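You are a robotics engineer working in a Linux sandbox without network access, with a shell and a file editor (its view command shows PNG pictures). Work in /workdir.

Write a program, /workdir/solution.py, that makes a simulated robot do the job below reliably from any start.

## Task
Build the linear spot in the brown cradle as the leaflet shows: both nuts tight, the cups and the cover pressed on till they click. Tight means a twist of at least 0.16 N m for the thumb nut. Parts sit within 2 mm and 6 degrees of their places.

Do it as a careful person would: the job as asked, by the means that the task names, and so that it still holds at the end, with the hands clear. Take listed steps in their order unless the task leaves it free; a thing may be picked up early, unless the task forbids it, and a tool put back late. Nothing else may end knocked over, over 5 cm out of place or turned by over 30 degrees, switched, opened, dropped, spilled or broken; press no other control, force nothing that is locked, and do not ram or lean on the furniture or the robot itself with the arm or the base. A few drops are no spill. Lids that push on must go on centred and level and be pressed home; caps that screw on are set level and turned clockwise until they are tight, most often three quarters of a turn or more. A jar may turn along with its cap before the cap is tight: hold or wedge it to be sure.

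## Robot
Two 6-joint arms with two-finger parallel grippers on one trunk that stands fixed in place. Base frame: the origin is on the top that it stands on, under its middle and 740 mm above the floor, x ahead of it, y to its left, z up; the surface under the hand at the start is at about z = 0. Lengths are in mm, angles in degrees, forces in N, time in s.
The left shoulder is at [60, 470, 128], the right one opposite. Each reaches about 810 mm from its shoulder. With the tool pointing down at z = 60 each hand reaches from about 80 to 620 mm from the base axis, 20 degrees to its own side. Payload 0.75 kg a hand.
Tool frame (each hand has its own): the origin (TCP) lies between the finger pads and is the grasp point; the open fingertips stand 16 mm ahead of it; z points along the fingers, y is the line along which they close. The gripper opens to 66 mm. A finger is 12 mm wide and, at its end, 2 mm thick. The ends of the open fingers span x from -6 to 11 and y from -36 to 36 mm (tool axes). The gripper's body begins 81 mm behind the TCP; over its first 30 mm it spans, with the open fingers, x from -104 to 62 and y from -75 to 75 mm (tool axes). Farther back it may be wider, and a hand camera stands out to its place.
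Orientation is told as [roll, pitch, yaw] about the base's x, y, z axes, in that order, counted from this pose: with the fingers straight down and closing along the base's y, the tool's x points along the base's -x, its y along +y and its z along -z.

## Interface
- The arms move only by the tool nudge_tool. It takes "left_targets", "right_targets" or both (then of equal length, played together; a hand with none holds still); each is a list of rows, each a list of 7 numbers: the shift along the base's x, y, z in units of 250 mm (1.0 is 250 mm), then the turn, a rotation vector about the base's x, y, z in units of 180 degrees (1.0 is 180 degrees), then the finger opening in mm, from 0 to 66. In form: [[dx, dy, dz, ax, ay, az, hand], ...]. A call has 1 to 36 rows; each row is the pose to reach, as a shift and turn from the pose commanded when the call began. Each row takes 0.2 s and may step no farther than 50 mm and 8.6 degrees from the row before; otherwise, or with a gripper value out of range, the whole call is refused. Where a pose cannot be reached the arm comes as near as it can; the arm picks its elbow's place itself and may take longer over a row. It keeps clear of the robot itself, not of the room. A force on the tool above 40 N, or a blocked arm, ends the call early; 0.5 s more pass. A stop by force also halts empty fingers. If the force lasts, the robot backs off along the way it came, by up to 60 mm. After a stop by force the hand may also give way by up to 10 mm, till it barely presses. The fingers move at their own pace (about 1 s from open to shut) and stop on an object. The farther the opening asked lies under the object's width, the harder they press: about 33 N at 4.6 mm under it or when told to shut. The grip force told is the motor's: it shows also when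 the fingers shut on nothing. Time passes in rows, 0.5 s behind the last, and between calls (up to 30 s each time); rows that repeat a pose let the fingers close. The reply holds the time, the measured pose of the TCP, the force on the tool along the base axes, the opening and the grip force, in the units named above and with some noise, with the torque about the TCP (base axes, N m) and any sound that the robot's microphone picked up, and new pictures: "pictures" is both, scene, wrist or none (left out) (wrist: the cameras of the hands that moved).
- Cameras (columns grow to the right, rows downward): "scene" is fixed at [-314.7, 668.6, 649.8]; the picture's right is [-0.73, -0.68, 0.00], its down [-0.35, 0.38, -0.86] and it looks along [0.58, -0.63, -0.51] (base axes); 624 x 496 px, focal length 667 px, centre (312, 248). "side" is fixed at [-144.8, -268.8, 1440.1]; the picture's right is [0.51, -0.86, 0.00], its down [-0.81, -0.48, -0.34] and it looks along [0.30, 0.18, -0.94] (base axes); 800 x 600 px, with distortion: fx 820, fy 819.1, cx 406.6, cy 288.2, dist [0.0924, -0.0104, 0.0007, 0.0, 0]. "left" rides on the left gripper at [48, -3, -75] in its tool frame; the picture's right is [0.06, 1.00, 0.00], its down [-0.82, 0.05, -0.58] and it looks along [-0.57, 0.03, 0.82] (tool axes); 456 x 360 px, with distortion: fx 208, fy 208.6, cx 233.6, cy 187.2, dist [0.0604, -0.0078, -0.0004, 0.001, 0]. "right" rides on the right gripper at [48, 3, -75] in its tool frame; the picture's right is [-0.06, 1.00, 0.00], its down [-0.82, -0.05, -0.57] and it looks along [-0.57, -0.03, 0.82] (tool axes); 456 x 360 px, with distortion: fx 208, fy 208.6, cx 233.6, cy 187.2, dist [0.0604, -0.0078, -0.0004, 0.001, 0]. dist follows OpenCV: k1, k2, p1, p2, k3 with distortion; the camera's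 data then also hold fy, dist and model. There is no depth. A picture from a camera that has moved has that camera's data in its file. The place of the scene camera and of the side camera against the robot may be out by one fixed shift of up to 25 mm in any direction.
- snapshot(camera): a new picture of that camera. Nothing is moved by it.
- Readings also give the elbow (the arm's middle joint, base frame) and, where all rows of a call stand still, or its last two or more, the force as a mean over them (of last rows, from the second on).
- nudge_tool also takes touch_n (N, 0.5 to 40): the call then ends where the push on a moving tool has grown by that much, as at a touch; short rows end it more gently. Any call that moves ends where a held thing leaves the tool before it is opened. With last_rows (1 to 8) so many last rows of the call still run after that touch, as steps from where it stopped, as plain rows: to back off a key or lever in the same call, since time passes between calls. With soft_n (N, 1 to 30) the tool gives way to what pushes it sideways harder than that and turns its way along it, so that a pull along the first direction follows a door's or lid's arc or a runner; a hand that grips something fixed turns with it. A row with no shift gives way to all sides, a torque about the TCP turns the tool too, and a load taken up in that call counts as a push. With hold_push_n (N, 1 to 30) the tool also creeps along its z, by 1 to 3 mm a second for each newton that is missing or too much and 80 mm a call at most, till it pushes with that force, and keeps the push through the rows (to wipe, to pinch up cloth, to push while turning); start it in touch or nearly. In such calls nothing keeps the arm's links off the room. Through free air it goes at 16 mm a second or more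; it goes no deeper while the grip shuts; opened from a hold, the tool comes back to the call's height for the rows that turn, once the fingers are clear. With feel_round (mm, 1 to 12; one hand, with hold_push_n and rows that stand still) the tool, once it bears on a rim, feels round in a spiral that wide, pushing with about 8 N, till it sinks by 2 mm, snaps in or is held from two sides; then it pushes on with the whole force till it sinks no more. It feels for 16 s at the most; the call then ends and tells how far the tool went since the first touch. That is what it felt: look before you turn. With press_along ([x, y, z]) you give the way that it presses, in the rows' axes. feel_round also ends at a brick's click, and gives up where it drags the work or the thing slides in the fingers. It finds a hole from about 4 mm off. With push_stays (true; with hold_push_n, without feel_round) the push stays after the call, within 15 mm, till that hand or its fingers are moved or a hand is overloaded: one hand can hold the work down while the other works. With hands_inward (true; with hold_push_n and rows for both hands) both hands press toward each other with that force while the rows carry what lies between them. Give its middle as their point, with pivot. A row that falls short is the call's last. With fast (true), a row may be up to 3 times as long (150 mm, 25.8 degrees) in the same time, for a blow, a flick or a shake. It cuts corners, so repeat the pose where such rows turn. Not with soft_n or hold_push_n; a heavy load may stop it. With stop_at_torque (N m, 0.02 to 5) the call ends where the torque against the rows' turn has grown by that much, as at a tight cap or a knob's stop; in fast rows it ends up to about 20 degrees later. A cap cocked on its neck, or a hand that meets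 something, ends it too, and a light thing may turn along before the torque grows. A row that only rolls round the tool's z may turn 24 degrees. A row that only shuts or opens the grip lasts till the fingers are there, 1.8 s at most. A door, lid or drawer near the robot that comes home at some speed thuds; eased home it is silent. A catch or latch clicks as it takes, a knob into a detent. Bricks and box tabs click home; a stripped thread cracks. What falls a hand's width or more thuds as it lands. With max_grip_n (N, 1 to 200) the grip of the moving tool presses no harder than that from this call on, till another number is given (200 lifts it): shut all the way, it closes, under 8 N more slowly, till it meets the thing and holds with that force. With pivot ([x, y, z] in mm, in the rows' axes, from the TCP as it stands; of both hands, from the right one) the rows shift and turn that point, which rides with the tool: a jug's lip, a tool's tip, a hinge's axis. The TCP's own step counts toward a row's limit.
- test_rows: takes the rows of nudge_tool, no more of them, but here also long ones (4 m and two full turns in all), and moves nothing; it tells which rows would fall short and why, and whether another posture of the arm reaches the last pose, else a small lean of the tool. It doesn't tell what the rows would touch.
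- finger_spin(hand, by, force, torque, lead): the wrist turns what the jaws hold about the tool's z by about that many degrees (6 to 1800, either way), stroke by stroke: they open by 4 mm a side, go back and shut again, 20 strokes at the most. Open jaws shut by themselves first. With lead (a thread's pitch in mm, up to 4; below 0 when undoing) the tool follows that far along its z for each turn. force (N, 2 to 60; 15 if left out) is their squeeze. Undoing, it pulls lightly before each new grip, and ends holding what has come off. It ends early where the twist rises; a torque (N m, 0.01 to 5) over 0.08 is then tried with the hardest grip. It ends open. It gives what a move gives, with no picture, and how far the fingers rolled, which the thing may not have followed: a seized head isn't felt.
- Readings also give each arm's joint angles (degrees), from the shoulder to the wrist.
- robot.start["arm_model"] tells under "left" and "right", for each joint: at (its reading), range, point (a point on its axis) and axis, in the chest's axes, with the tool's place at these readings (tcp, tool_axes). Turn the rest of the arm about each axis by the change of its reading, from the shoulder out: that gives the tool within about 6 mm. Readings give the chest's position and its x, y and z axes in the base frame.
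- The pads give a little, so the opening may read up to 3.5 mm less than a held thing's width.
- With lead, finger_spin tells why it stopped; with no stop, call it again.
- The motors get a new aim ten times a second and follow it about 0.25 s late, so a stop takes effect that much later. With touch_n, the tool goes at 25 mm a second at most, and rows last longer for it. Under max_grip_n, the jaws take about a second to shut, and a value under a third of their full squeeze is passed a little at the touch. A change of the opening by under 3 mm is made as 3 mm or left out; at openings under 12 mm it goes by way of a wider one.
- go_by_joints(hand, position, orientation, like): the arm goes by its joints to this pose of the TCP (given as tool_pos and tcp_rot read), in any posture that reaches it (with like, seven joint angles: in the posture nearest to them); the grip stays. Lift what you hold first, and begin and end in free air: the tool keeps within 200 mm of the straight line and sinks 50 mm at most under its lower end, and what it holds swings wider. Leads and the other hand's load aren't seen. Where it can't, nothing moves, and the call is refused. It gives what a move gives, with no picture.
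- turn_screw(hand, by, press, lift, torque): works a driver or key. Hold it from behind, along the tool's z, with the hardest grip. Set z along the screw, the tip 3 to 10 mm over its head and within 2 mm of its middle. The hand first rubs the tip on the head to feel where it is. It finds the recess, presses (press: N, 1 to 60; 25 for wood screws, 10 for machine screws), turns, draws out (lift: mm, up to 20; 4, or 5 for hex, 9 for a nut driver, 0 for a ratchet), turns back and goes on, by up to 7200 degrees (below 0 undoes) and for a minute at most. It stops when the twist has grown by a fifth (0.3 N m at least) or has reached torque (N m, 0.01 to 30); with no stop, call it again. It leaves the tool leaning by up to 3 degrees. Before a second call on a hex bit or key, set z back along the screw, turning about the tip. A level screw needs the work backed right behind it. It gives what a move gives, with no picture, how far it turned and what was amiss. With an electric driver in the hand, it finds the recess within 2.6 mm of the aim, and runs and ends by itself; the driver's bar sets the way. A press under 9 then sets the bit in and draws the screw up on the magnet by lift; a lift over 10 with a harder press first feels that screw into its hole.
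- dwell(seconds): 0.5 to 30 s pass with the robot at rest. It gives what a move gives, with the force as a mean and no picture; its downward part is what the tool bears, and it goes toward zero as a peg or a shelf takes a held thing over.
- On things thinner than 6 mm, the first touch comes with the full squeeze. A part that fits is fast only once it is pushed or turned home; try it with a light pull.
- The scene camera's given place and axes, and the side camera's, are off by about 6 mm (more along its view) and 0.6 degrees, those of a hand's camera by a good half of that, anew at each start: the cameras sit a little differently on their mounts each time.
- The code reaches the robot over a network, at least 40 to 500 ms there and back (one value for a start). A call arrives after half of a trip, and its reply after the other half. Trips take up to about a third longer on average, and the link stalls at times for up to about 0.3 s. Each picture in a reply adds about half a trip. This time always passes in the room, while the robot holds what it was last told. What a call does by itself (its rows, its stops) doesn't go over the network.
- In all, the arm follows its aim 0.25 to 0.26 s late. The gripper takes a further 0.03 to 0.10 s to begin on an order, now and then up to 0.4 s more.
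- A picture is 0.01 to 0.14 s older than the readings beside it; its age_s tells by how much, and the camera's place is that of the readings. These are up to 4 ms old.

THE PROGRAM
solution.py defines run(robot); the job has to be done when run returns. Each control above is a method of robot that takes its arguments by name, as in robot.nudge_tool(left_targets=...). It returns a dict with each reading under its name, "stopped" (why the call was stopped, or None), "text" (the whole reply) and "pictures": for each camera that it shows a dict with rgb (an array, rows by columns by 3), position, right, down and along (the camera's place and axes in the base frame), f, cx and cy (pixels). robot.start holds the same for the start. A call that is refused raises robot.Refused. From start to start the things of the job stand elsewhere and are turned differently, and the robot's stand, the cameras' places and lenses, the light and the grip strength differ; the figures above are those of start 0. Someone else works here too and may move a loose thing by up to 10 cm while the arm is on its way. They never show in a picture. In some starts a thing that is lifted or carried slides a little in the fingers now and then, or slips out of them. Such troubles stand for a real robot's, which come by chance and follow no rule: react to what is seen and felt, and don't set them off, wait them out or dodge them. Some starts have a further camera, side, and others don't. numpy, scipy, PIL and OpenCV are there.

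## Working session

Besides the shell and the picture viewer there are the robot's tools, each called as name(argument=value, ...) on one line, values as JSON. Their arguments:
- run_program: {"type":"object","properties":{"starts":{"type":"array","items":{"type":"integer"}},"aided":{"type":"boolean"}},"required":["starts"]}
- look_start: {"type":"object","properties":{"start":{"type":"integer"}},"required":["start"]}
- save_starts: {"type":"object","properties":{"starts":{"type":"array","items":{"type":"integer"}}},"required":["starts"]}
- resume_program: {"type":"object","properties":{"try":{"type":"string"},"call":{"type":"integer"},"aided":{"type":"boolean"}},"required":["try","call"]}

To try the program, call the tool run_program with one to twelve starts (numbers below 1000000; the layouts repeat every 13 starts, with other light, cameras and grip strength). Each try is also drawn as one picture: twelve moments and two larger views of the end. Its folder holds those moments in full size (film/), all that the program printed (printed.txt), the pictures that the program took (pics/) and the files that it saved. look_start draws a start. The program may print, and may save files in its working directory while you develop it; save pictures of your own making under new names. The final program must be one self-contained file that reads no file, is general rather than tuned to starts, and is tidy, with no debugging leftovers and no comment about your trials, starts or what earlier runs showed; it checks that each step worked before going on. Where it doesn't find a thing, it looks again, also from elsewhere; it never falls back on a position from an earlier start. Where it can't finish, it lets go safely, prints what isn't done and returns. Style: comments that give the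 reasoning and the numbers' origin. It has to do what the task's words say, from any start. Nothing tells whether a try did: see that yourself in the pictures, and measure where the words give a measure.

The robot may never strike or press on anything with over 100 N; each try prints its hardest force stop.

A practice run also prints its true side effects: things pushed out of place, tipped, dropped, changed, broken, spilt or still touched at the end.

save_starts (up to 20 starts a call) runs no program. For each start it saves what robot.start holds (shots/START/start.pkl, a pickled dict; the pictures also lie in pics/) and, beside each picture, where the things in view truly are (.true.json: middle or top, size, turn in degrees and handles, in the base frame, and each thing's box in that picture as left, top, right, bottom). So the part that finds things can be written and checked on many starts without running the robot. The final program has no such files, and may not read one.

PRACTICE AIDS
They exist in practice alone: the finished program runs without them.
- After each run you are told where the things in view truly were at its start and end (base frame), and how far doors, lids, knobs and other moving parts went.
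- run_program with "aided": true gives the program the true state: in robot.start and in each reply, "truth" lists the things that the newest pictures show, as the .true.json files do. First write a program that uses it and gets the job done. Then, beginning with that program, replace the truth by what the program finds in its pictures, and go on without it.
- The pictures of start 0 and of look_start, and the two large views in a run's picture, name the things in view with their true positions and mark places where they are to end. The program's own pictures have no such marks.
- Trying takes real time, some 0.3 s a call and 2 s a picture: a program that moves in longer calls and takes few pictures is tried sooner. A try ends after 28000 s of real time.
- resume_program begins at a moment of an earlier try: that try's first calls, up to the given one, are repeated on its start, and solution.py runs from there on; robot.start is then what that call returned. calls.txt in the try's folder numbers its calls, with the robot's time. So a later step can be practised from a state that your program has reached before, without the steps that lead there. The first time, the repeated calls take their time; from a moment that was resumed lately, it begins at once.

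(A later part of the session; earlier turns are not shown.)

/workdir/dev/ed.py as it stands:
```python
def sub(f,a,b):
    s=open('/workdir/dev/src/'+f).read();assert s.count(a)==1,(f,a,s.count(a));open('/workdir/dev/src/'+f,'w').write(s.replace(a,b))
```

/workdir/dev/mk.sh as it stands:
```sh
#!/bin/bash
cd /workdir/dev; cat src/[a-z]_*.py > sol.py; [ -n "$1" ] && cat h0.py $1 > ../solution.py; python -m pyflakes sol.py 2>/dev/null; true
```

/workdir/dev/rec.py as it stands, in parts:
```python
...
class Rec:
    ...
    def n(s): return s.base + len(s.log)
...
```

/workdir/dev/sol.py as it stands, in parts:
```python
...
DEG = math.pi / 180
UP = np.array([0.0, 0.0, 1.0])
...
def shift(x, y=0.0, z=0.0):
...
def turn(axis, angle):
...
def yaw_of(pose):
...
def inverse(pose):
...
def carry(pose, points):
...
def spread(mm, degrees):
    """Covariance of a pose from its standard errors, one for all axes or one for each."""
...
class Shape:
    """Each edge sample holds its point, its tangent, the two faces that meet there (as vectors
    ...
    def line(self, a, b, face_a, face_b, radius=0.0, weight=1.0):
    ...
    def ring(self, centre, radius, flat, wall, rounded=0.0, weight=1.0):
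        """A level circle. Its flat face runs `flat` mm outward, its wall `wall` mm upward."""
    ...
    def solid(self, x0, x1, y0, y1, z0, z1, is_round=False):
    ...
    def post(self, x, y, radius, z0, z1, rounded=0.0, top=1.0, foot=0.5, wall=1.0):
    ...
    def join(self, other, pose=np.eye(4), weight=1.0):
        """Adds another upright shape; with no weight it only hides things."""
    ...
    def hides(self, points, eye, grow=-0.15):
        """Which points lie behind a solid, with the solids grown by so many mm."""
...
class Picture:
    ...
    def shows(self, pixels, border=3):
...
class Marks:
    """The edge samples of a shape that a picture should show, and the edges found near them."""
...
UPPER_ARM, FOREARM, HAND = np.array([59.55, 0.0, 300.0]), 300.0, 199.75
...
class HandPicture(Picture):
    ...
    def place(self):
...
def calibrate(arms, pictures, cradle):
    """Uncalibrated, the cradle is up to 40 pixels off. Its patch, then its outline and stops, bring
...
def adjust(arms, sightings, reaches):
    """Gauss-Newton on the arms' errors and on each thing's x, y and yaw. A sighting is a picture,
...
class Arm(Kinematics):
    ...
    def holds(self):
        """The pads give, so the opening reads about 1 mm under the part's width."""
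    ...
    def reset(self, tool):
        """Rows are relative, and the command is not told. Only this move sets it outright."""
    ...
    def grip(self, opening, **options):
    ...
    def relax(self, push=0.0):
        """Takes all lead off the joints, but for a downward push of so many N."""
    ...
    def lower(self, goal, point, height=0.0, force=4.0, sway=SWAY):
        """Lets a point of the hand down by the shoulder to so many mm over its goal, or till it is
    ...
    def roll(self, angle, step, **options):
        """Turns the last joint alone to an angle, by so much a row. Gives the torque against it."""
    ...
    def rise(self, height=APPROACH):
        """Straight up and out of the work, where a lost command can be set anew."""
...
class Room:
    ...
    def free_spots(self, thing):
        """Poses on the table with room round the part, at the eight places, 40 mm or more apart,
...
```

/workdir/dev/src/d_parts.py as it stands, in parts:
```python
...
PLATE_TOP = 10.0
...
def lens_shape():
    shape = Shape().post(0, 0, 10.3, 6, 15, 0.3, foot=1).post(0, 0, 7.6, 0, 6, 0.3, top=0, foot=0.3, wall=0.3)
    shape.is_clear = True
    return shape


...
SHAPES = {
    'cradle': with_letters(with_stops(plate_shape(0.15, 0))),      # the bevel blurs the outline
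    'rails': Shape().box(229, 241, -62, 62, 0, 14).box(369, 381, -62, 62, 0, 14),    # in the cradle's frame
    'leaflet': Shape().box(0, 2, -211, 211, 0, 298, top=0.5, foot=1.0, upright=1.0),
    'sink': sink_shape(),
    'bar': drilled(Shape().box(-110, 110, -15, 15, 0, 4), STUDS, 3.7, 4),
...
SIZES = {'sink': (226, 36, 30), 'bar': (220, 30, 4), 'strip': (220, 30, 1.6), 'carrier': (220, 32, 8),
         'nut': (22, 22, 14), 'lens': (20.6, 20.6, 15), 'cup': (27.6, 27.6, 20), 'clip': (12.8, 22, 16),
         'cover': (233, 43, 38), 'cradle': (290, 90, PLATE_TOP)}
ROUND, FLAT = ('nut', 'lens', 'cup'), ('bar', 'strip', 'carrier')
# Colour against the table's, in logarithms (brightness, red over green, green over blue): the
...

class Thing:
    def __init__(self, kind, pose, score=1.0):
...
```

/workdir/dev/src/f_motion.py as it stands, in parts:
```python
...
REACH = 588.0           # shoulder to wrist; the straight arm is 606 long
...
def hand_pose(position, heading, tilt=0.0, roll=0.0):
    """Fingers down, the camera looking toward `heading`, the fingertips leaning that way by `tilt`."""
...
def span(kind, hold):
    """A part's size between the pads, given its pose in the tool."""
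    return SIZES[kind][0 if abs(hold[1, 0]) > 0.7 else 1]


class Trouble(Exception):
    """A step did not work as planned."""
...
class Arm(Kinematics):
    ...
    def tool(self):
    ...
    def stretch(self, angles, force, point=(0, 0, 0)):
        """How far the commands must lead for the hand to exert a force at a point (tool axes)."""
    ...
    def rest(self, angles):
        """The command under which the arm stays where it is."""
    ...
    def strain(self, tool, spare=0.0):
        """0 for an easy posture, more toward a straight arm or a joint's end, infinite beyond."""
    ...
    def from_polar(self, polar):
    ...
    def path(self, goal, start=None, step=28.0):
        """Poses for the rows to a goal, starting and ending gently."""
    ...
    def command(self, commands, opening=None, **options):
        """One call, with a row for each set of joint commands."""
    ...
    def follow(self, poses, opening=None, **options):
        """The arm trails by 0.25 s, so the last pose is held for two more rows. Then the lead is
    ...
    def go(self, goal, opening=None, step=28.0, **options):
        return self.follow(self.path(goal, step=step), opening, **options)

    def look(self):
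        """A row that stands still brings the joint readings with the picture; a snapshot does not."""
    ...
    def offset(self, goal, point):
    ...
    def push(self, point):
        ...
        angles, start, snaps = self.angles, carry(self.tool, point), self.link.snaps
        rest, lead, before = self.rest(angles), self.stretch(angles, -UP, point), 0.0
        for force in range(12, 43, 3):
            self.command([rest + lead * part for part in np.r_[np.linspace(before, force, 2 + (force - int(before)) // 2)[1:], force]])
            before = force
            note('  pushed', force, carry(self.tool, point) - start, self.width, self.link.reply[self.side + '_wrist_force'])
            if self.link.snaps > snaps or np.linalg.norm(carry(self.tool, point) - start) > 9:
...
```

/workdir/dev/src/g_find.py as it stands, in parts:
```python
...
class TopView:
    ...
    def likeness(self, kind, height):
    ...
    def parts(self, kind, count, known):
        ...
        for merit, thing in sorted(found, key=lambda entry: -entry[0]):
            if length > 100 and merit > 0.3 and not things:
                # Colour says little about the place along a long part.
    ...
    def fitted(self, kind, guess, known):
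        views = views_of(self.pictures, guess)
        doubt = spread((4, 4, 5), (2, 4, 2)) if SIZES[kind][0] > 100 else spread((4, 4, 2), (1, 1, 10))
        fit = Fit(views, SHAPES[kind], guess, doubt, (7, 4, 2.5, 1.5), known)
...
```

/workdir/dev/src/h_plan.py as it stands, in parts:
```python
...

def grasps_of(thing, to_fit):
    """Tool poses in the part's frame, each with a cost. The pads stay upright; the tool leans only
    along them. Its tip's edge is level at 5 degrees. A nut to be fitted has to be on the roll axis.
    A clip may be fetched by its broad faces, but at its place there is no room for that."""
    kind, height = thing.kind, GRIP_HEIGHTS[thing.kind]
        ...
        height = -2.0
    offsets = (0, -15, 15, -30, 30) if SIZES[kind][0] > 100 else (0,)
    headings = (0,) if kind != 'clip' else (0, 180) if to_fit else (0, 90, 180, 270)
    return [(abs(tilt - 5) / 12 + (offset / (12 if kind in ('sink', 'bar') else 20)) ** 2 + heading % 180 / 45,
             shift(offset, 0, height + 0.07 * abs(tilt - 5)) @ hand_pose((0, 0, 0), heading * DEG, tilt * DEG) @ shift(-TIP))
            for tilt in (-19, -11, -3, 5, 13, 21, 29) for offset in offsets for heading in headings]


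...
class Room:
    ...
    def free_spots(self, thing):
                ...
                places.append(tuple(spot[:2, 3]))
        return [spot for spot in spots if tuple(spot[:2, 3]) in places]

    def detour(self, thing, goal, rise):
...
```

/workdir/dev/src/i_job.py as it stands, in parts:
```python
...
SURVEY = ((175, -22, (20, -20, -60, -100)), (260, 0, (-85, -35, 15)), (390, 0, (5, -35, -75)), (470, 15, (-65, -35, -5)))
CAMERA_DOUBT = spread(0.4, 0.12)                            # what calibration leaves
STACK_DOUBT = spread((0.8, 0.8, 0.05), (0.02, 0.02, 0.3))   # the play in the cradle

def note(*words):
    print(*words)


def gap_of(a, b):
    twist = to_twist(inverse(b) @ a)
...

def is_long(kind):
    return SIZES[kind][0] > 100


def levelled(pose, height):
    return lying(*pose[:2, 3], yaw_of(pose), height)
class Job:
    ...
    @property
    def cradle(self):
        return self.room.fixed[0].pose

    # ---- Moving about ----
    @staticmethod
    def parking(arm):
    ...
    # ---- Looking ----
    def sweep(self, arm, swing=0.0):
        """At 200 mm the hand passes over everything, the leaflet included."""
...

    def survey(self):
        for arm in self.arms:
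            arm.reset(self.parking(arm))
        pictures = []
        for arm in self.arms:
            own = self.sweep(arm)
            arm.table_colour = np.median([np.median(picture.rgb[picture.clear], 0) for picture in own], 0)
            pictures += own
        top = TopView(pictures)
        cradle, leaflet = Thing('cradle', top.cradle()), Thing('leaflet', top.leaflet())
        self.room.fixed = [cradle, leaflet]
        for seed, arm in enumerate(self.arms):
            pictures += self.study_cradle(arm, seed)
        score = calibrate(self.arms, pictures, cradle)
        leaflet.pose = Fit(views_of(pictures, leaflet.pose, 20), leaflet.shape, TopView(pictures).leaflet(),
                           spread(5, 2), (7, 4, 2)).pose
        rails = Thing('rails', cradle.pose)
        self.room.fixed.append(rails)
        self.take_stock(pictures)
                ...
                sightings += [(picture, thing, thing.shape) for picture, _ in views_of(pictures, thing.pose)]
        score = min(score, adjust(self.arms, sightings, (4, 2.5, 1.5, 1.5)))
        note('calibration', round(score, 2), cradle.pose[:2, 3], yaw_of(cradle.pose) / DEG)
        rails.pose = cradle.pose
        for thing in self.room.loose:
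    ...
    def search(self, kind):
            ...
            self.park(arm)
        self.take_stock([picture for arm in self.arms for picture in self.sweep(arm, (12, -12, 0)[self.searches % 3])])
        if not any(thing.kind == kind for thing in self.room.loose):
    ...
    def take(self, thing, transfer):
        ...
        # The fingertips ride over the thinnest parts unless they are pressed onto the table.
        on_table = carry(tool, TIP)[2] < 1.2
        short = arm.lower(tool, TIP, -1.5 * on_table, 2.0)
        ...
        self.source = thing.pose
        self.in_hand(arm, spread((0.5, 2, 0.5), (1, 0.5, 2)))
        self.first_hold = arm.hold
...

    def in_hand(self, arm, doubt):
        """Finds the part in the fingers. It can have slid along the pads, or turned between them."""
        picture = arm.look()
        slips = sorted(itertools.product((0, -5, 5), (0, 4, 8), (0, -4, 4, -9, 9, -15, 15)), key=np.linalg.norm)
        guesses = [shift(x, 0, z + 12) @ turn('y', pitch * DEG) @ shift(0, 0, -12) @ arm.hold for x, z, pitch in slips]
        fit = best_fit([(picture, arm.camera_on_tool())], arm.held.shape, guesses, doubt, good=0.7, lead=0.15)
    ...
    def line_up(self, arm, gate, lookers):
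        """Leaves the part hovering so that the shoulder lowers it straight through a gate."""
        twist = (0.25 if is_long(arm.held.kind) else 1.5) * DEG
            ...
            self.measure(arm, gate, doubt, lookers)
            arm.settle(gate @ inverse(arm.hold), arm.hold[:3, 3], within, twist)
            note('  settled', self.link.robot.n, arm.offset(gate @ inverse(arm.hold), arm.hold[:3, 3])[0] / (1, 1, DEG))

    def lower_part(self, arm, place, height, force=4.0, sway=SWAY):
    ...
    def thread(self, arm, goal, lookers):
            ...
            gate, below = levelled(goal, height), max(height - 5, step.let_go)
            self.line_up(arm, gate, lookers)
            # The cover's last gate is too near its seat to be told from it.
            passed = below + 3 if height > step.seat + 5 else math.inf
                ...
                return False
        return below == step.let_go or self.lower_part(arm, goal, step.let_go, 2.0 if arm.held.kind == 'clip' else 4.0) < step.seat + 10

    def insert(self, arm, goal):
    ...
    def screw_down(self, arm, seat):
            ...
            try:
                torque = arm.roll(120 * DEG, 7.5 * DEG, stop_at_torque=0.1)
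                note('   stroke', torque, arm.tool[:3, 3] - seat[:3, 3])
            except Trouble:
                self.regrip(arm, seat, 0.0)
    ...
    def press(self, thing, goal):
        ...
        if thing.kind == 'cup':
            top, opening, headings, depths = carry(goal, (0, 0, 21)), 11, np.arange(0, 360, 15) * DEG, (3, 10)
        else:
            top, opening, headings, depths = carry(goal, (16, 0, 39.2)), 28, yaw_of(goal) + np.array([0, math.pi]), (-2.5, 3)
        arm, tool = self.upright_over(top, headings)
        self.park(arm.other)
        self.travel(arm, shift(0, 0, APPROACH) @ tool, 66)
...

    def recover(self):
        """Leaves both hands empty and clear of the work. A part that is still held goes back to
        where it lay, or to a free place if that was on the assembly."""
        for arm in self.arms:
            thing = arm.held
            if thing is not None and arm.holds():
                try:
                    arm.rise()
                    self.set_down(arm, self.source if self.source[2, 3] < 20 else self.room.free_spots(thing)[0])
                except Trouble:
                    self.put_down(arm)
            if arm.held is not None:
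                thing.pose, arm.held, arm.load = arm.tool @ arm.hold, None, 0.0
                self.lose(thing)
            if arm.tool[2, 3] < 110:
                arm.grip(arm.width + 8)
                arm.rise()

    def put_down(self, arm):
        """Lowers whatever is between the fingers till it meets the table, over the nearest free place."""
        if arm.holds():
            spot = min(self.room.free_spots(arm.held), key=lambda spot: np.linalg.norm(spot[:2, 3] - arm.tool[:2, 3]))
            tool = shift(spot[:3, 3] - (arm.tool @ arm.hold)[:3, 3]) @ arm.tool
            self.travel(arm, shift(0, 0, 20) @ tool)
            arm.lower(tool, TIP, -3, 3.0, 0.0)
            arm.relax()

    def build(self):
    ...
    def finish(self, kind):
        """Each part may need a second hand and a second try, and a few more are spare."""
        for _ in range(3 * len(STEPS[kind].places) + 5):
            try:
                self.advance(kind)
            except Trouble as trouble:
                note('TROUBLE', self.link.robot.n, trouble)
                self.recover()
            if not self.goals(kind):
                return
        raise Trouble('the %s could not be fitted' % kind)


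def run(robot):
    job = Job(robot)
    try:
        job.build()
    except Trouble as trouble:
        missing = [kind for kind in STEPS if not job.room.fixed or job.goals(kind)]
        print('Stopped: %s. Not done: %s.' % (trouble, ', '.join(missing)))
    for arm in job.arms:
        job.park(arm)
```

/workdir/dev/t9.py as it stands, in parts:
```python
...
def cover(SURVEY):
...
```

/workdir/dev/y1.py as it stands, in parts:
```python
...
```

```bash
cd /workdir/dev; python - <<'E'
from ed import sub
# 1 clip across
sub('f_motion.py','''    """A part's size between the pads, given its pose in the tool."""
    return SIZES[kind][0 if abs(hold[1, 0]) > 0.7 else 1]
''','''    """A part's size between the pads, given its pose in the tool."""
    return SIZES[kind][0] + COIL if kind == 'clip' and abs(hold[1, 0]) > 0.7 else SIZES[kind][1]
''')
sub('d_parts.py','''ROUND, FLAT =''','''COIL = 6.5              # by which a clip's spring stands out from its body, low down on the loop's side
ROUND, FLAT =''')
sub('h_plan.py','''    A clip may be fetched by its broad faces, but at its place there is no room for that."""''','''    As a last resort a clip is fetched by its back and its coil; at its place there is no room for that."""''')
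sub('h_plan.py','''    offsets = (0, -15, 15, -30, 30) if SIZES[kind][0] > 100 else (0,)
    headings = (0,) if kind != 'clip' else (0, 180) if to_fit else (0, 90, 180, 270)
    return [(abs(tilt - 5) / 12 + (offset / (12 if kind in ('sink', 'bar') else 20)) ** 2 + heading % 180 / 45,
             shift(offset, 0, height + 0.07 * abs(tilt - 5)) @ hand_pose((0, 0, 0), heading * DEG, tilt * DEG) @ shift(-TIP))
            for tilt in (-19, -11, -3, 5, 13, 21, 29) for offset in offsets for heading in headings]
''','''    # Cost, place along the part, height and heading. Off its middle, a heavy part turns between the pads.
    spots = [(0, 0, height, 0)]
    if is_long(kind):
        spots += [((x / (12 if kind in ('sink', 'bar') else 20)) ** 2, x, height, 0) for x in (-15, 15, -30, 30)]
    if kind == 'clip':
        spots += [(0, 0, height, 180)] + ([] if to_fit else [(5, COIL / 2, 3, 90), (5, COIL / 2, 3, 270)])
    return [(cost + abs(tilt - 5) / 12,
             hand_pose((x, 0, z + 0.07 * abs(tilt - 5)), heading * DEG, tilt * DEG) @ shift(-TIP))
            for tilt in (-19, -11, -3, 5, 13, 21, 29) for cost, x, z, heading in spots]
''')
sub('i_job.py','''def is_long(kind):
    return SIZES[kind][0] > 100


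''','')
sub('d_parts.py','''class Thing:''','''def is_long(kind):
    return SIZES[kind][0] > 100


class Thing:''')
sub('g_find.py',"if SIZES[kind][0] > 100 else spread((4, 4, 2)","if is_long(kind) else spread((4, 4, 2)")
sub('g_find.py',"if length > 100 and merit","if is_long(kind) and merit")
# 2 lens
sub('d_parts.py','''    shape = Shape().post(0, 0, 10.3, 6, 15, 0.3, foot=1).post(0, 0, 7.6, 0, 6, 0.3, top=0, foot=0.3, wall=0.3)
''','''    """A short cylinder on a tapered foot."""
    shape = Shape().post(0, 0, 10.3, 6, 15, 0.3, foot=0).ring((0, 0, 6), 10.4, -10.4, 9, 0.3, 0.5)
    shape.post(0, 0, 6.7, 0, 6, 0.3, top=0, foot=1, wall=0)
''')
sub('i_job.py','''        """Finds the part in the fingers. It can have slid along the pads, or turned between them."""
        picture = arm.look()
        slips = sorted(itertools.product((0, -5, 5), (0, 4, 8), (0, -4, 4, -9, 9, -15, 15)), key=np.linalg.norm)
''','''        """Finds the part in the fingers. Once lifted it can slide along the pads, and a long one
        can turn between them."""
        picture = arm.look()
        pitches = (0, -4, 4, -9, 9, -15, 15) if is_long(arm.held.kind) else (0,)
        slips = sorted(itertools.product((0, -5, 5), (0, 4, 8), pitches), key=np.linalg.norm) if lifted else [(0, 0, 0)]
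''')
sub('i_job.py','def in_hand(self, arm, doubt):','def in_hand(self, arm, doubt, lifted=True):')
sub('i_job.py','self.in_hand(arm, spread((0.5, 2, 0.5), (1, 0.5, 2)))','self.in_hand(arm, spread((0.5, 2, 0.5), (1, 0.5, 2)), lifted=False)')
# 3 guards
sub('f_motion.py','''        return self.follow(self.path(goal, step=step), opening, **options)''','''        if math.dist(carry(goal, (0, 0, -HAND)), self.shoulder) > REACH + 12:
            raise Trouble('the %s arm does not reach that far' % self.side)
        return self.follow(self.path(goal, step=step), opening, **options)''')
sub('i_job.py','''        """Leaves the part hovering so that the shoulder lowers it straight through a gate."""''','''        """Leaves the part hovering so that the shoulder lowers it straight through a gate, and
        tells whether it is within the 2 mm that the tapers take up."""''')
sub('i_job.py','''            arm.settle(gate @ inverse(arm.hold), arm.hold[:3, 3], within, twist)
            note('  settled', self.link.robot.n, arm.offset(gate @ inverse(arm.hold), arm.hold[:3, 3])[0] / (1, 1, DEG))
''','''            off = arm.settle(gate @ inverse(arm.hold), arm.hold[:3, 3], within, twist)
            note('  settled', self.link.robot.n, arm.offset(gate @ inverse(arm.hold), arm.hold[:3, 3])[0] / (1, 1, DEG))
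        return off < 2.0
''')
sub('i_job.py','''            self.line_up(arm, gate, lookers)
''','''            if not self.line_up(arm, gate, lookers):
                return False
''')
sub('i_job.py','''        return below == step.let_go or self.lower_part(arm, goal, step.let_go, 2.0 if arm.held.kind == 'clip' else 4.0) < step.seat + 10
''','''        if below > step.let_go:
            self.lower_part(arm, goal, step.let_go, 2.0 if arm.held.kind == 'clip' else 4.0)
        x, y, z = (arm.tool @ arm.hold - goal)[:3, 3]
        return math.hypot(x, y) < 4 and z < max(10, step.let_go - step.seat + 4)
''')
# 4 on table
sub('i_job.py',"on_table = carry(tool, TIP)[2] < 1.2","on_table = thing.kind in ('bar', 'strip') and thing.pose[2, 3] < 5")
E
grep -n "on_table" src/*.py; ./mk.sh y1.py; cat t10.py; time python t10.py 2>&1 | cut -c1-400
```

```text
src/i_job.py:211:        on_table = thing.kind in ('bar', 'strip') and thing.pose[2, 3] < 5
src/i_job.py:212:        short = arm.lower(tool, TIP, -1.5 * on_table, 2.0)
src/i_job.py:213:        arm.relax(9.0 * on_table)
src/i_job.py:218:        if on_table:
# offline: plan all layouts from the truth
from dv import *
import time
cals=pickle.load(open('cal12.pkl','rb'))
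for s in range(13):
    job=ck('039_start20','82');t0=time.process_time()
    for a in job.arms:a.errors[:]=0
    C=cals[s if s<12 else 9][1];C=getattr(C,'pose',C)
    job.room.fixed[0].pose=job.room.fixed[2].pose=C
    job.room.fixed[1].pose=shift(200)@job.room.fixed[1].pose
    job.room.loose=[Thing(*topose(t)) for t in truth(s) if t['name'] in NAMES or 'cover' in t['name']]
    out=[]
    for kind in STEPS:
        while job.goals(kind) and any(t.kind==kind for t in job.room.loose):
            try:thing,tr,direct=job.choose(kind)
            except Trouble as e:out.append(str(e));break
            out.append('%s%s%s%.0f'%(kind,'' if direct else '~',tr.arm.side[0].upper(),tr.cost))
            thing.pose=tr.goal
            if direct:job.room.loose.remove(thing);job.room.built.append(thing)
    print(s,len(job.room.built),round(time.process_time()-t0),' '.join(out))
0 16 9 sinkL1 barL7 stripL5 carrierL2 nutL3 nut~L3 nutR3 lensL4 lensR4 lensR4 lensL7 cupR0 cupR0 cupR0 cupR1 clipR0 clip~R0 clipL0
1 16 8 sinkL0 barL6 stripL4 carrierL2 nutL3 nut~L3 nutR3 lensL4 lensR5 lensR8 cupL0 cupR1 cupR2 cupR2 cupR3 clipR1 clip~R0 clipL0
2 16 7 sinkL4 barL9 stripL5 carrierR1 nutR3 nutL5 lensR4 lensR4 lensR4 lensR6 cupR0 cupR0 cupR0 cupR1 clipR3 clip~R0 clipL0
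3 16 4 sinkL1 barL6 stripL4 carrierL1 nutL3 nutR4 lensL4 lensR6 lensR7 lensR7 cupR1 cupR1 cupR2 cupR4 clipR3 clipL4
4 16 7 sinkL3 barL8 stripL7 carrierL4 nutR4 nutL5 lensR4 lensR4 cupR0 cupR0 cupR0 cupR1 cupL1 clipR6 clip~R0 clipL0 coverR0
5 16 8 sinkL3 barL9 stripL7 carrierL4 nutR3 nut~R5 nutL5 lensR4 lensR4 lensR4 lensL6 lensR7 cupR0 cupR1 cupR1 clipR0 clip~R0 clipL0
6 16 4 sinkL3 barL9 stripL7 carrierL3 nutR3 nutL5 lensR4 lensR4 lensR4 cupR0 cupR0 cupR0 cupR1 cupR1 clipR2 clipL10
7 16 7 sinkL0 barL6 stripL2 carrierL1 nutR4 nutL5 lensL4 lensL4 lensL5 lensR5 lensR6 cupL0 cupR1 cupL2 clipR0 clip~R0 clipL0
8 16 10 sinkL0 barL6 stripL4 carrierL1 nutL3 nutR4 lensL4 lensL5 lensR6 lensR12 cupL0 cupR1 cupR2 cupR2 clipR0 clip~R0 clipL0
9 16 7 sinkL5 barL6 stripL5 carrierL1 nutL3 nutR4 lensR6 lensR7 lensR7 lensL9 cupL0 cupR1 cupR1 cupR2 clipR0 clip~L7 clipL0
10 16 4 sinkL0 barL6 stripL2 carrierL2 nutL3 nutR4 lensR5 lensL6 lensR7 lensR9 cupL0 cupR1 cupR1 cupL2 clipL0 clipR2
11 16 9 sinkL2 barL7 stripL5 carrierL2 nutL3 nut~L4 nutR3 lensR4 lensR4 lensR6 cupL0 cupR0 cupR0 cupR0 cupR1 clipR3 clip~R6 clipL0
12 16 12 sinkL10 barL6 stripL4 carrierL1 nutL3 nutR4 lensL4 lensL4 lensL5 cupR1 cupL1 cupR1 cupR2 cupL3 clipR0 clip~R0 clipL0
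real	1m36.162s
user	1m35.936s
sys	0m0.380s
```

```bash
cd /workdir/dev; python - <<'E'
from ed import sub
sub('i_job.py','''    def survey(self):
        for arm in self.arms:
            arm.reset(self.parking(arm))
        pictures = []
        for arm in self.arms:
            own = self.sweep(arm)
            arm.table_colour = np.median([np.median(picture.rgb[picture.clear], 0) for picture in own], 0)
            pictures += own
        top = TopView(pictures)
        cradle, leaflet = Thing('cradle', top.cradle()), Thing('leaflet', top.leaflet())
        self.room.fixed = [cradle, leaflet]
        for seed, arm in enumerate(self.arms):
            pictures += self.study_cradle(arm, seed)
        score = calibrate(self.arms, pictures, cradle)
        leaflet.pose = Fit(views_of(pictures, leaflet.pose, 20), leaflet.shape, TopView(pictures).leaflet(),
                           spread(5, 2), (7, 4, 2)).pose
        rails = Thing('rails', cradle.pose)
''','''    def find_cradle(self):
        """Finds it and calibrates both arms on it, if need be anew from other places. Gives the
        pictures. A true calibration finds nine in ten of its edges, a false one about half."""
        for attempt, swing in enumerate(SWINGS):
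            pictures = []
            for arm in self.arms:
                arm.errors[:] = 0
                own = self.sweep(arm, swing)
                arm.table_colour = np.median([np.median(picture.rgb[picture.clear], 0) for picture in own], 0)
                pictures += own
            top = TopView(pictures)
            for pose in top.cradles():
                self.room.fixed = [Thing('cradle', pose), Thing('leaflet', top.leaflet())]
                for index, arm in enumerate(self.arms):
                    pictures += self.study_cradle(arm, 2 * attempt + index)
                if calibrate(self.arms, pictures, self.room.fixed[0]) > 0.8:
                    return pictures
        self.room.fixed = []
        raise Trouble('the cradle is not to be seen')

    def survey(self):
        for arm in self.arms:
            arm.reset(self.parking(arm))
        pictures = self.find_cradle()
        cradle, leaflet = self.room.fixed
        leaflet.pose = Fit(views_of(pictures, leaflet.pose, 20), leaflet.shape, TopView(pictures).leaflet(),
                           spread(5, 2), (7, 4, 2)).pose
        rails = Thing('rails', cradle.pose)
''')
sub('i_job.py','''        score = min(score, adjust(self.arms, sightings, (4, 2.5, 1.5, 1.5)))
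        note('calibration', round(score, 2), cradle.pose[:2, 3], yaw_of(cradle.pose) / DEG)
''','''        adjust(self.arms, sightings, (4, 2.5, 1.5, 1.5))
        note('calibration', cradle.pose[:2, 3], yaw_of(cradle.pose) / DEG)
''')
sub('g_find.py','''    def cradle(self):
        """The plate's middle is 5 mm off the cradle's origin; its lettered side faces the robot."""
        for _, pose in self.peaks(self.likeness('cradle', PLATE_TOP), *SIZES['cradle'][:2], 1):
            return pose @ turn('z', math.pi * (pose[0, 1] > 0)) @ shift(0, -5)
''','''    def cradles(self):
        """One or none. The plate's middle is 5 mm off the cradle's origin; its lettered side faces the robot."""
        return [pose @ turn('z', math.pi * (pose[0, 1] > 0)) @ shift(0, -5)
                for _, pose in self.peaks(self.likeness('cradle', PLATE_TOP), *SIZES['cradle'][:2], 1)]
''')
sub('i_job.py','''CAMERA_DOUBT =''','''SWINGS = (0, 12, -12)                                       # degrees by which a repeated sweep is turned
CAMERA_DOUBT =''')
sub('i_job.py','self.sweep(arm, (12, -12, 0)[self.searches % 3])','self.sweep(arm, SWINGS[self.searches % 3])')
sub('i_job.py','def sweep(self, arm, swing=0.0):','def sweep(self, arm, swing):')
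sub('i_job.py','''        for _ in range(3 * len(STEPS[kind].places) + 5):
            try:
                self.advance(kind)
            except Trouble as trouble:
                note('TROUBLE', self.link.robot.n, trouble)
                self.recover()
            if not self.goals(kind):
                return
        raise Trouble('the %s could not be fitted' % kind)


def run(robot):
    job = Job(robot)
    try:
        job.build()
    except Trouble as trouble:
        missing = [kind for kind in STEPS if not job.room.fixed or job.goals(kind)]
        print('Stopped: %s. Not done: %s.' % (trouble, ', '.join(missing)))
    for arm in job.arms:
        job.park(arm)
''','''        reason = None
        for _ in range(3 * len(STEPS[kind].places) + 5):
            try:
                self.advance(kind)
            except Trouble as trouble:
                note('TROUBLE', self.link.robot.n, trouble)
                reason = trouble
                self.recover()
            if not self.goals(kind):
                return
        raise Trouble('the %s could not be fitted (%s)' % (kind, reason))


def run(robot):
    job = Job(robot)
    try:
        job.build()
        print('The spot is built.')
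    except Trouble as trouble:
        missing = [kind for kind in STEPS if not job.room.fixed or job.goals(kind)]
        print('Stopped: %s. Not done: %s.' % (trouble, ', '.join(missing)))
    for arm in job.arms:
        with contextlib.suppress(Trouble):
            job.park(arm)
''')
sub('i_job.py','''    def recover(self):
        """Leaves both hands empty and clear of the work. A part that is still held goes back to
        where it lay, or to a free place if that was on the assembly."""
        for arm in self.arms:
            thing = arm.held
            if thing is not None and arm.holds():
                try:
                    arm.rise()
                    self.set_down(arm, self.source if self.source[2, 3] < 20 else self.room.free_spots(thing)[0])
                except Trouble:
                    self.put_down(arm)
            if arm.held is not None:
                thing.pose, arm.held, arm.load = arm.tool @ arm.hold, None, 0.0
                self.lose(thing)
            if arm.tool[2, 3] < 110:
                arm.grip(arm.width + 8)
                arm.rise()

    def put_down(self, arm):
        """Lowers whatever is between the fingers till it meets the table, over the nearest free place."""
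        if arm.holds():
            spot = min(self.room.free_spots(arm.held), key=lambda spot: np.linalg.norm(spot[:2, 3] - arm.tool[:2, 3]))
            tool = shift(spot[:3, 3] - (arm.tool @ arm.hold)[:3, 3]) @ arm.tool
            self.travel(arm, shift(0, 0, 20) @ tool)
            arm.lower(tool, TIP, -3, 3.0, 0.0)
            arm.relax()
''','''    def put_back(self, arm):
        """A part that is still held goes to where it lay, or to a free place if that was on the assembly."""
        arm.rise()
        self.set_down(arm, self.source if self.source[2, 3] < 20 else self.room.free_spots(arm.held)[0])

    def put_down(self, arm):
        """However it lies in the fingers, lowers it till it meets the table at the nearest free place."""
        spot = min(self.room.free_spots(arm.held), key=lambda spot: math.dist(spot[:2, 3], arm.tool[:2, 3]))
        tool = shift(spot[:3, 3] - (arm.tool @ arm.hold)[:3, 3]) @ arm.tool
        self.travel(arm, shift(0, 0, 20) @ tool)
        self.bring_down(arm)

    @staticmethod
    def bring_down(arm):
        arm.lower(shift(0, 0, -(arm.tool @ arm.hold)[2, 3]) @ arm.tool, TIP, -3, 3.0, 0.0)
        arm.relax()

    def recover(self):
        """Leaves both hands empty and clear of the work. Nothing is let go in the air."""
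        for arm in self.arms:
            for rid_of in (self.put_back, self.put_down, self.bring_down):
                if arm.held is not None and arm.holds():
                    with contextlib.suppress(Trouble):
                        rid_of(arm)
                        break
            if arm.held is not None:
                arm.held.pose = arm.tool @ arm.hold
                self.lose(arm.held)
                arm.held, arm.load = None, 0.0
            if arm.tool[2, 3] < 110:
                with contextlib.suppress(Trouble):
                    arm.grip(arm.width + 8)
                    arm.rise()
''')
sub('i_job.py','''                torque = arm.roll(120 * DEG, 7.5 * DEG, stop_at_torque=0.1)
                note('   stroke', torque, arm.tool[:3, 3] - seat[:3, 3])
''','''                arm.roll(120 * DEG, 7.5 * DEG, stop_at_torque=0.1)
                note('   stroke', self.link.reply[arm.side + '_wrist_torque'][2], arm.tool[:3, 3] - seat[:3, 3])
''')
E
awk 'length>120 && !/^ *note\(/ {print FILENAME":"FNR": "$0}' src/*.py
```

```text
src/d_parts.py:32:             shape.line((x + side, 37, PLATE_TOP), (x + side, 45.8, PLATE_TOP), (-2 * side, 0, 0), (4 * side, 0, 0), 0, 0.5)
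src/e_calib.py:44:         marks = [(Marks(picture, inverse(picture.pose) @ thing.pose, shape), thing) for picture, thing, shape in sightings]
src/f_motion.py:281:             self.command([rest + lead * part for part in np.r_[np.linspace(before, force, 2 + (force - int(before)) // 2)[1:], force]])
src/g_find.py:110:     wires = np.array([[[(x, side * y, 2.0) for x in range(14, 31, 2)] for y in np.arange(3.5, 10.6, 0.5)] for side in (1, -1)])
src/g_find.py:117:                 seen = picture.shows(pixels).all(0) & ~SHAPES['clip'].hides(wire[7] + UP * 2, (inverse(guess) @ camera)[:3, 3])
src/h_plan.py:8: ROBOT = Shape().solid(-52, 52, -52, 52, 0, 45, True).solid(-36, 36, -36, 36, 0, 100, True).solid(-56, 24, -40, 40, 0, 900, True)
src/h_plan.py:12: GRIP_HEIGHTS = {'sink': 14, 'bar': 0.8, 'strip': 0.0, 'carrier': 2, 'nut': 2.5, 'lens': 7.8, 'cup': 7, 'clip': 5, 'cover': 20}
src/h_plan.py:88:         strains = [max(arm.strain(shift(0, 0, z) @ at @ grasps[index][1], 2) for z in (0, rise)) for index, at in options]
src/h_plan.py:98:                 cost += sum(2 for other in self.failed if math.dist(carry(tool, (20, 0, -100)), carry(other, (20, 0, -100))) < 12)
src/h_plan.py:137:         both = [first._replace(cost=first.cost + second.cost) for first, second in zip(there, onward) if first and second]
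src/h_plan.py:155:                 stops = [up, over] if radius is None else [up, arm.from_polar(np.r_[middle[0], radius, middle[2:]]), over]
src/i_job.py:17: SURVEY = ((175, -22, (20, -20, -60, -100)), (260, 0, (-85, -35, 15)), (390, 0, (5, -35, -75)), (470, 15, (-65, -35, -5)))
src/i_job.py:409:             top, opening, headings, depths = carry(goal, (16, 0, 39.2)), 28, yaw_of(goal) + np.array([0, math.pi]), (-2.5, 3)
```

```bash
cd /workdir/dev; python - <<'E'
from ed import sub
sub('i_job.py',"A true calibration finds nine in ten of its edges, a false one about half.","A sound calibration finds nine in ten of its edges.")
sub('d_parts.py','''            shape.line((x + side, 37, PLATE_TOP), (x + side, 45.8, PLATE_TOP), (-2 * side, 0, 0), (4 * side, 0, 0), 0, 0.5)
''','''            shape.line((x + side, 37, PLATE_TOP), (x + side, 45.8, PLATE_TOP),
                       (-2 * side, 0, 0), (4 * side, 0, 0), weight=0.5)
''')
sub('e_calib.py','''        marks = [(Marks(picture, inverse(picture.pose) @ thing.pose, shape), thing) for picture, thing, shape in sightings]
''','''        marks = [(Marks(picture, inverse(picture.pose) @ thing.pose, shape), thing)
                 for picture, thing, shape in sightings]
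''')
sub('f_motion.py','''        rest, lead, before = self.rest(angles), self.stretch(angles, -UP, point), 0.0
        for force in range(12, 43, 3):
            self.command([rest + lead * part for part in np.r_[np.linspace(before, force, 2 + (force - int(before)) // 2)[1:], force]])
''','''        rest, lead, before = self.rest(angles), self.stretch(angles, -UP, point), 0
        for force in range(12, 43, 3):
            ramp = np.linspace(before, force, 2 + (force - before) // 2)[1:]
            self.command([rest + lead * part for part in (*ramp, force)])
''')
sub('g_find.py','''    wires = np.array([[[(x, side * y, 2.0) for x in range(14, 31, 2)] for y in np.arange(3.5, 10.6, 0.5)] for side in (1, -1)])
''','''    wires = np.array([[[(x, side * y, 2.0) for x in range(14, 31, 2)] for y in np.arange(3.5, 10.6, 0.5)]
                      for side in (1, -1)])
''')
sub('g_find.py','''                seen = picture.shows(pixels).all(0) & ~SHAPES['clip'].hides(wire[7] + UP * 2, (inverse(guess) @ camera)[:3, 3])
''','''                hidden = SHAPES['clip'].hides(wire[7] + UP * 2, (inverse(guess) @ camera)[:3, 3])
                seen = picture.shows(pixels).all(0) & ~hidden
''')
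sub('h_plan.py','''ROBOT = Shape().solid(-52, 52, -52, 52, 0, 45, True).solid(-36, 36, -36, 36, 0, 100, True).solid(-56, 24, -40, 40, 0, 900, True)
for _y in (-470, 470):
    ROBOT.solid(-40, 160, _y - 100, _y + 100, 0, 22, True).solid(-20, 140, _y - 80, _y + 80, 0, 200, True)
''','''COLUMN = Shape().post(60, 0, 100, 0, 22).post(60, 0, 80, 0, 200)
ROBOT = (Shape().post(0, 0, 52, 0, 45).post(0, 0, 36, 0, 100).post(-16, 0, 40, 0, 900)
         .join(COLUMN, shift(0, 470)).join(COLUMN, shift(0, -470)))
''')
sub('h_plan.py','''GRIP_HEIGHTS = {'sink': 14, 'bar': 0.8, 'strip': 0.0, 'carrier': 2, 'nut': 2.5, 'lens': 7.8, 'cup': 7, 'clip': 5, 'cover': 20}
''','''GRIP_HEIGHTS = {'sink': 14, 'bar': 0.8, 'strip': 0.0, 'carrier': 2, 'nut': 2.5,
                'lens': 7.8, 'cup': 7, 'clip': 5, 'cover': 20}
''')
sub('h_plan.py','''        strains = [max(arm.strain(shift(0, 0, z) @ at @ grasps[index][1], 2) for z in (0, rise)) for index, at in options]
''','''        strains = [max(arm.strain(shift(0, 0, z) @ at @ grasps[index][1], 2) for z in (0, rise))
                   for index, at in options]
''')
sub('h_plan.py','''                cost += sum(2 for other in self.failed if math.dist(carry(tool, (20, 0, -100)), carry(other, (20, 0, -100))) < 12)
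''','''                cost += 2 * sum(alike(tool, other) for other in self.failed)
''')
sub('h_plan.py','''def grasps_of(''','''def alike(tool, other):
    """Compared at a point high up and off the axis, two tool poses agree in place, lean and roll."""
    return math.dist(carry(tool, (20, 0, -100)), carry(other, (20, 0, -100))) < 12


def grasps_of(''')
sub('h_plan.py','''        both = [first._replace(cost=first.cost + second.cost) for first, second in zip(there, onward) if first and second]
''','''        both = [first._replace(cost=first.cost + second.cost)
                for first, second in zip(there, onward) if first and second]
''')
sub('h_plan.py','''                stops = [up, over] if radius is None else [up, arm.from_polar(np.r_[middle[0], radius, middle[2:]]), over]
''','''                bend = [] if radius is None else [arm.from_polar(np.r_[middle[0], radius, middle[2:]])]
                stops = [up, *bend, over]
''')
sub('h_plan.py','''        return [spot for spot in spots if tuple(spot[:2, 3]) in places]
''','''        if not places:
            raise Trouble('no free place for the ' + thing.kind)
        return [spot for spot in spots if tuple(spot[:2, 3]) in places]
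''')
sub('i_job.py','''SURVEY = ((175, -22, (20, -20, -60, -100)), (260, 0, (-85, -35, 15)), (390, 0, (5, -35, -75)), (470, 15, (-65, -35, -5)))
''','''SURVEY = ((175, -22, (20, -20, -60, -100)), (260, 0, (-85, -35, 15)),
          (390, 0, (5, -35, -75)), (470, 15, (-65, -35, -5)))
''')
sub('i_job.py','''            top, opening, headings, depths = carry(goal, (0, 0, 21)), 11, np.arange(0, 360, 15) * DEG, (3, 10)
        else:
            top, opening, headings, depths = carry(goal, (16, 0, 39.2)), 28, yaw_of(goal) + np.array([0, math.pi]), (-2.5, 3)
        arm, tool = self.upright_over(top, headings)
''','''            top, opening, depths, turns = (0, 0, 21), 11, (3, 10), np.arange(0, 360, 15)
        else:
            top, opening, depths, turns = (16, 0, 39.2), 28, (-2.5, 3), np.array([0, 180])
        arm, tool = self.upright_over(carry(goal, top), yaw_of(goal) + turns * DEG)
''')
E
cat > head.txt <<'E'
"""Builds the linear spot in the cradle, in the leaflet's order: heat sink, copper bar, LED strip,
lens carrier, two thumb nuts, five lenses, five cups, two clips, cover.

The parts fit within about a millimetre, while the arms are read several millimetres off and rest
some more off their commands. So the program
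  1. surveys the table with the hands' cameras and calibrates both arms on the cradle,
  2. finds every part by fitting a model of its edges, anew before the grasp and in the fingers,
  3. commands the joints with their sag and friction allowed for, and lines each part up against
     the assembly as the cameras show both, and
  4. checks each step by sight, by the nut's torque or by the click, and else tries it again.

Lengths are in mm, forces in N, and angles in radians unless they are multiplied by DEG.
"""
E
cat > build.py <<'E'
import glob,re,subprocess,sys
s=open('/workdir/dev/head.txt').read()+''.join(open(f).read() for f in sorted(glob.glob('/workdir/dev/src/[a-z]_*.py')))
s=s.replace('def note(*words):\n    print(*words)\n\n\n','')
s=re.sub(r'def gap_of\(a, b\):\n(    .*\n)+\n\n','',s)
s=re.sub(r'^ *note\(.*\n','',s,flags=re.M)
assert 'note(' not in s and 'gap_of' not in s
out=sys.argv[1] if len(sys.argv)>1 else '/workdir/solution.py'
open(out,'w').write(s);compile(s,out,'exec')
print(len(s.splitlines()),'lines; longest',max(map(len,s.splitlines())));subprocess.run(['python','-m','pyflakes',out])
E
./mk.sh; python build.py
```

```text
1970 lines; longest 120
python3.13: No module named pyflakes
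```

run_program(starts=[61,56])

```text
start 61: the program ran to its end; ended at 2953 s after 1244 calls; force stops 0; side effects: none; picture: runs/045_start61/film.png
truly, at the start (base frame, mm): heat sink middle [224.0, 439.0, 27.0], turned -93.0 degrees; copper bar middle [318.0, 269.0, 16.0], turned -109.0 degrees; led strip middle [412.0, 345.0, 15.0], turned -90.0 degrees; lens carrier middle [505.0, 355.0, 4.0], turned 18.0 degrees; spring clip middle [258.0, -184.0, 8.0], turned -64.0 degrees; spring clip middle [86.0, -21.0, 8.0], turned 75.0 degrees; cell lens middle [434.0, 29.0, 8.0], turned 46.0 degrees; cell lens middle [338.0, -412.0, 8.0], turned -126.0 degrees; cell lens middle [238.0, -352.0, 8.0], turned -138.0 degrees; cell lens middle [336.0, -146.0, 8.0], turned -38.0 degrees; cell lens middle [424.0, -373.0, 8.0], turned -145.0 degrees; thumb nut middle [135.0, 130.0, 7.0], turned 124.0 degrees; thumb nut middle [182.0, 4.0, 7.0], turned 32.0 degrees; glare cup middle [165.0, -233.0, 10.0], turned 37.0 degrees; glare cup middle [212.0, 92.0, 10.0], turned -17.0 degrees; glare cup middle [524.0, -33.0, 10.0], turned -62.0 degrees
truly, at the end (base frame, mm): heat sink middle [380.0, 40.0, 37.0], turned 90.0 degrees; copper bar middle [381.0, 40.0, 42.0], turned -90.0 degrees; led strip middle [381.0, 40.0, 45.0], turned -90.0 degrees; lens carrier middle [381.0, 40.0, 50.0], turned -90.0 degrees; spring clip middle [381.0, -100.0, 33.0], turned -91.0 degrees; spring clip middle [381.0, 181.0, 33.0], turned 90.0 degrees; cell lens middle [381.0, 103.0, 55.0], turned -86.0 degrees; cell lens middle [380.0, 8.0, 55.0], turned 168.0 degrees; cell lens middle [380.0, -24.0, 55.0], turned 45.0 degrees; cell lens middle [380.0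, 40.0, 55.0], turned 15.0 degrees; cell lens middle [380.0, 72.0, 55.0], turned -160.0 degrees; thumb nut middle [380.0, 138.0, 61.0], turned 146.0 degrees; thumb nut middle [380.0, -58.0, 61.0], turned 134.0 degrees; glare cup middle [381.0, 8.0, 64.0], turned 66.0 degrees; glare cup middle [381.0, 104.0, 64.0], turned -73.0 degrees; glare cup middle [381.0, 72.0, 64.0], turned -87.0 degrees
The spot is built.

start 56: the program ran to its end; ended at 3091 s after 1368 calls; force stops 0; side effects: none; picture: runs/045_start56/film.png
truly, at the start (base frame, mm): heat sink middle [226.0, 335.0, 27.0], turned -105.0 degrees; copper bar middle [321.0, 235.0, 16.0], turned -90.0 degrees; led strip middle [401.0, 264.0, 15.0], turned -91.0 degrees; lens carrier middle [500.0, 313.0, 4.0], turned -102.0 degrees; spring clip middle [253.0, -377.0, 8.0], turned -1.0 degrees; spring clip middle [464.0, -104.0, 8.0], turned 70.0 degrees; cell lens middle [437.0, -248.0, 8.0], turned 100.0 degrees; cell lens middle [63.0, -138.0, 8.0], turned 113.0 degrees; thumb nut middle [421.0, 97.0, 7.0], turned -96.0 degrees; thumb nut middle [173.0, 66.0, 7.0], turned 63.0 degrees; glare cup middle [248.0, -15.0, 10.0], turned 3.0 degrees; glare cup middle [308.0, -152.0, 10.0], turned 172.0 degrees; glare cup middle [324.0, -280.0, 10.0], turned -151.0 degrees; glare cup middle [462.0, -448.0, 10.0], turned -99.0 degrees; glare cup middle [452.0, -517.0, 10.0], turned -70.0 degrees; spot cover middle [596.0, -340.0, 19.0], turned 20.0 degrees
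truly, at the end (base frame, mm): heat sink middle [380.0, -60.0, 37.0], turned -90.0 degrees; copper bar middle [381.0, -60.0, 42.0], turned -90.0 degrees; led strip middle [381.0, -60.0, 45.0], turned -90.0 degrees; lens carrier middle [381.0, -60.0, 50.0], turned -90.0 degrees; spring clip middle [380.0, -200.0, 33.0], turned -91.0 degrees; spring clip middle [380.0, 80.0, 33.0], turned 90.0 degrees; cell lens middle [380.0, -28.0, 55.0], turned 28.0 degrees; cell lens middle [381.0, -92.0, 55.0], turned 72.0 degrees; thumb nut middle [380.0, 38.0, 61.0], turned -108.0 degrees; thumb nut middle [380.0, -158.0, 61.0], turned 100.0 degrees; glare cup middle [380.0, 4.0, 64.0], turned -42.0 degrees; glare cup middle [381.0, -124.0, 64.0], turned -73.0 degrees; glare cup middle [380.0, -28.0, 64.0], turned -31.0 degrees; glare cup middle [381.0, -60.0, 64.0], turned -9.0 degrees; glare cup middle [381.0, -92.0, 64.0], turned 87.0 degrees; spot cover middle [380.0, -60.0, 55.0], turned 90.0 degrees
The spot is built.
```

```bash
cd /workdir; ls runs | tail -5; head -c 600 solution.py; ls runs/045_start61 | head; cp solution.py dev/old/tidy_045.py
```

```text
044_start48
044_start49
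044_start51
045_start56
045_start61
"""Builds the linear spot in the cradle, in the leaflet's order: heat sink, copper bar, LED strip,
lens carrier, two thumb nuts, five lenses, five cups, two clips, cover.

The parts fit within about a millimetre, while the arms are read several millimetres off and rest
some more off their commands. So the program
  1. surveys the table with the hands' cameras and calibrates both arms on the cradle,
  2. finds every part by fitting a model of its edges, anew before the grasp and in the fingers,
  3. commands the joints with their sag and friction allowed for, and lines each part up against
    calls.txt
film
film.png
pics
printed.txt
solution.py
```

View /workdir/runs/045_start61/film.png

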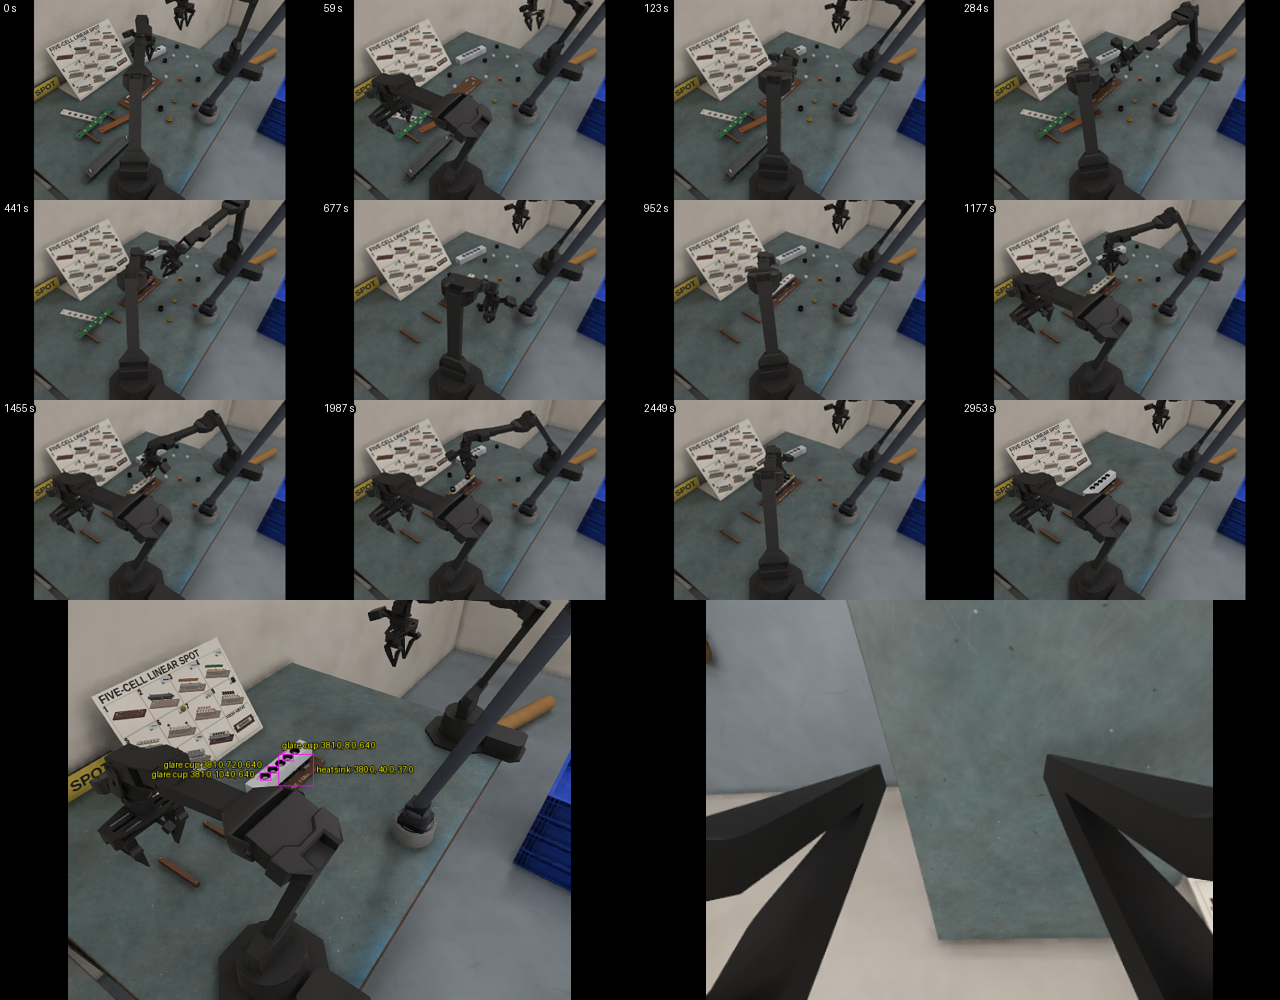

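```bash
cd /workdir/dev; ./mk.sh y1.py; head -3 ../solution.py
```

```text
import sys; sys.path.insert(0,'/workdir/dev')
import importlib, shutil, os, time
shutil.copy('/workdir/dev/sol.py','sol.py');sys.path.insert(0,os.getcwd())
```

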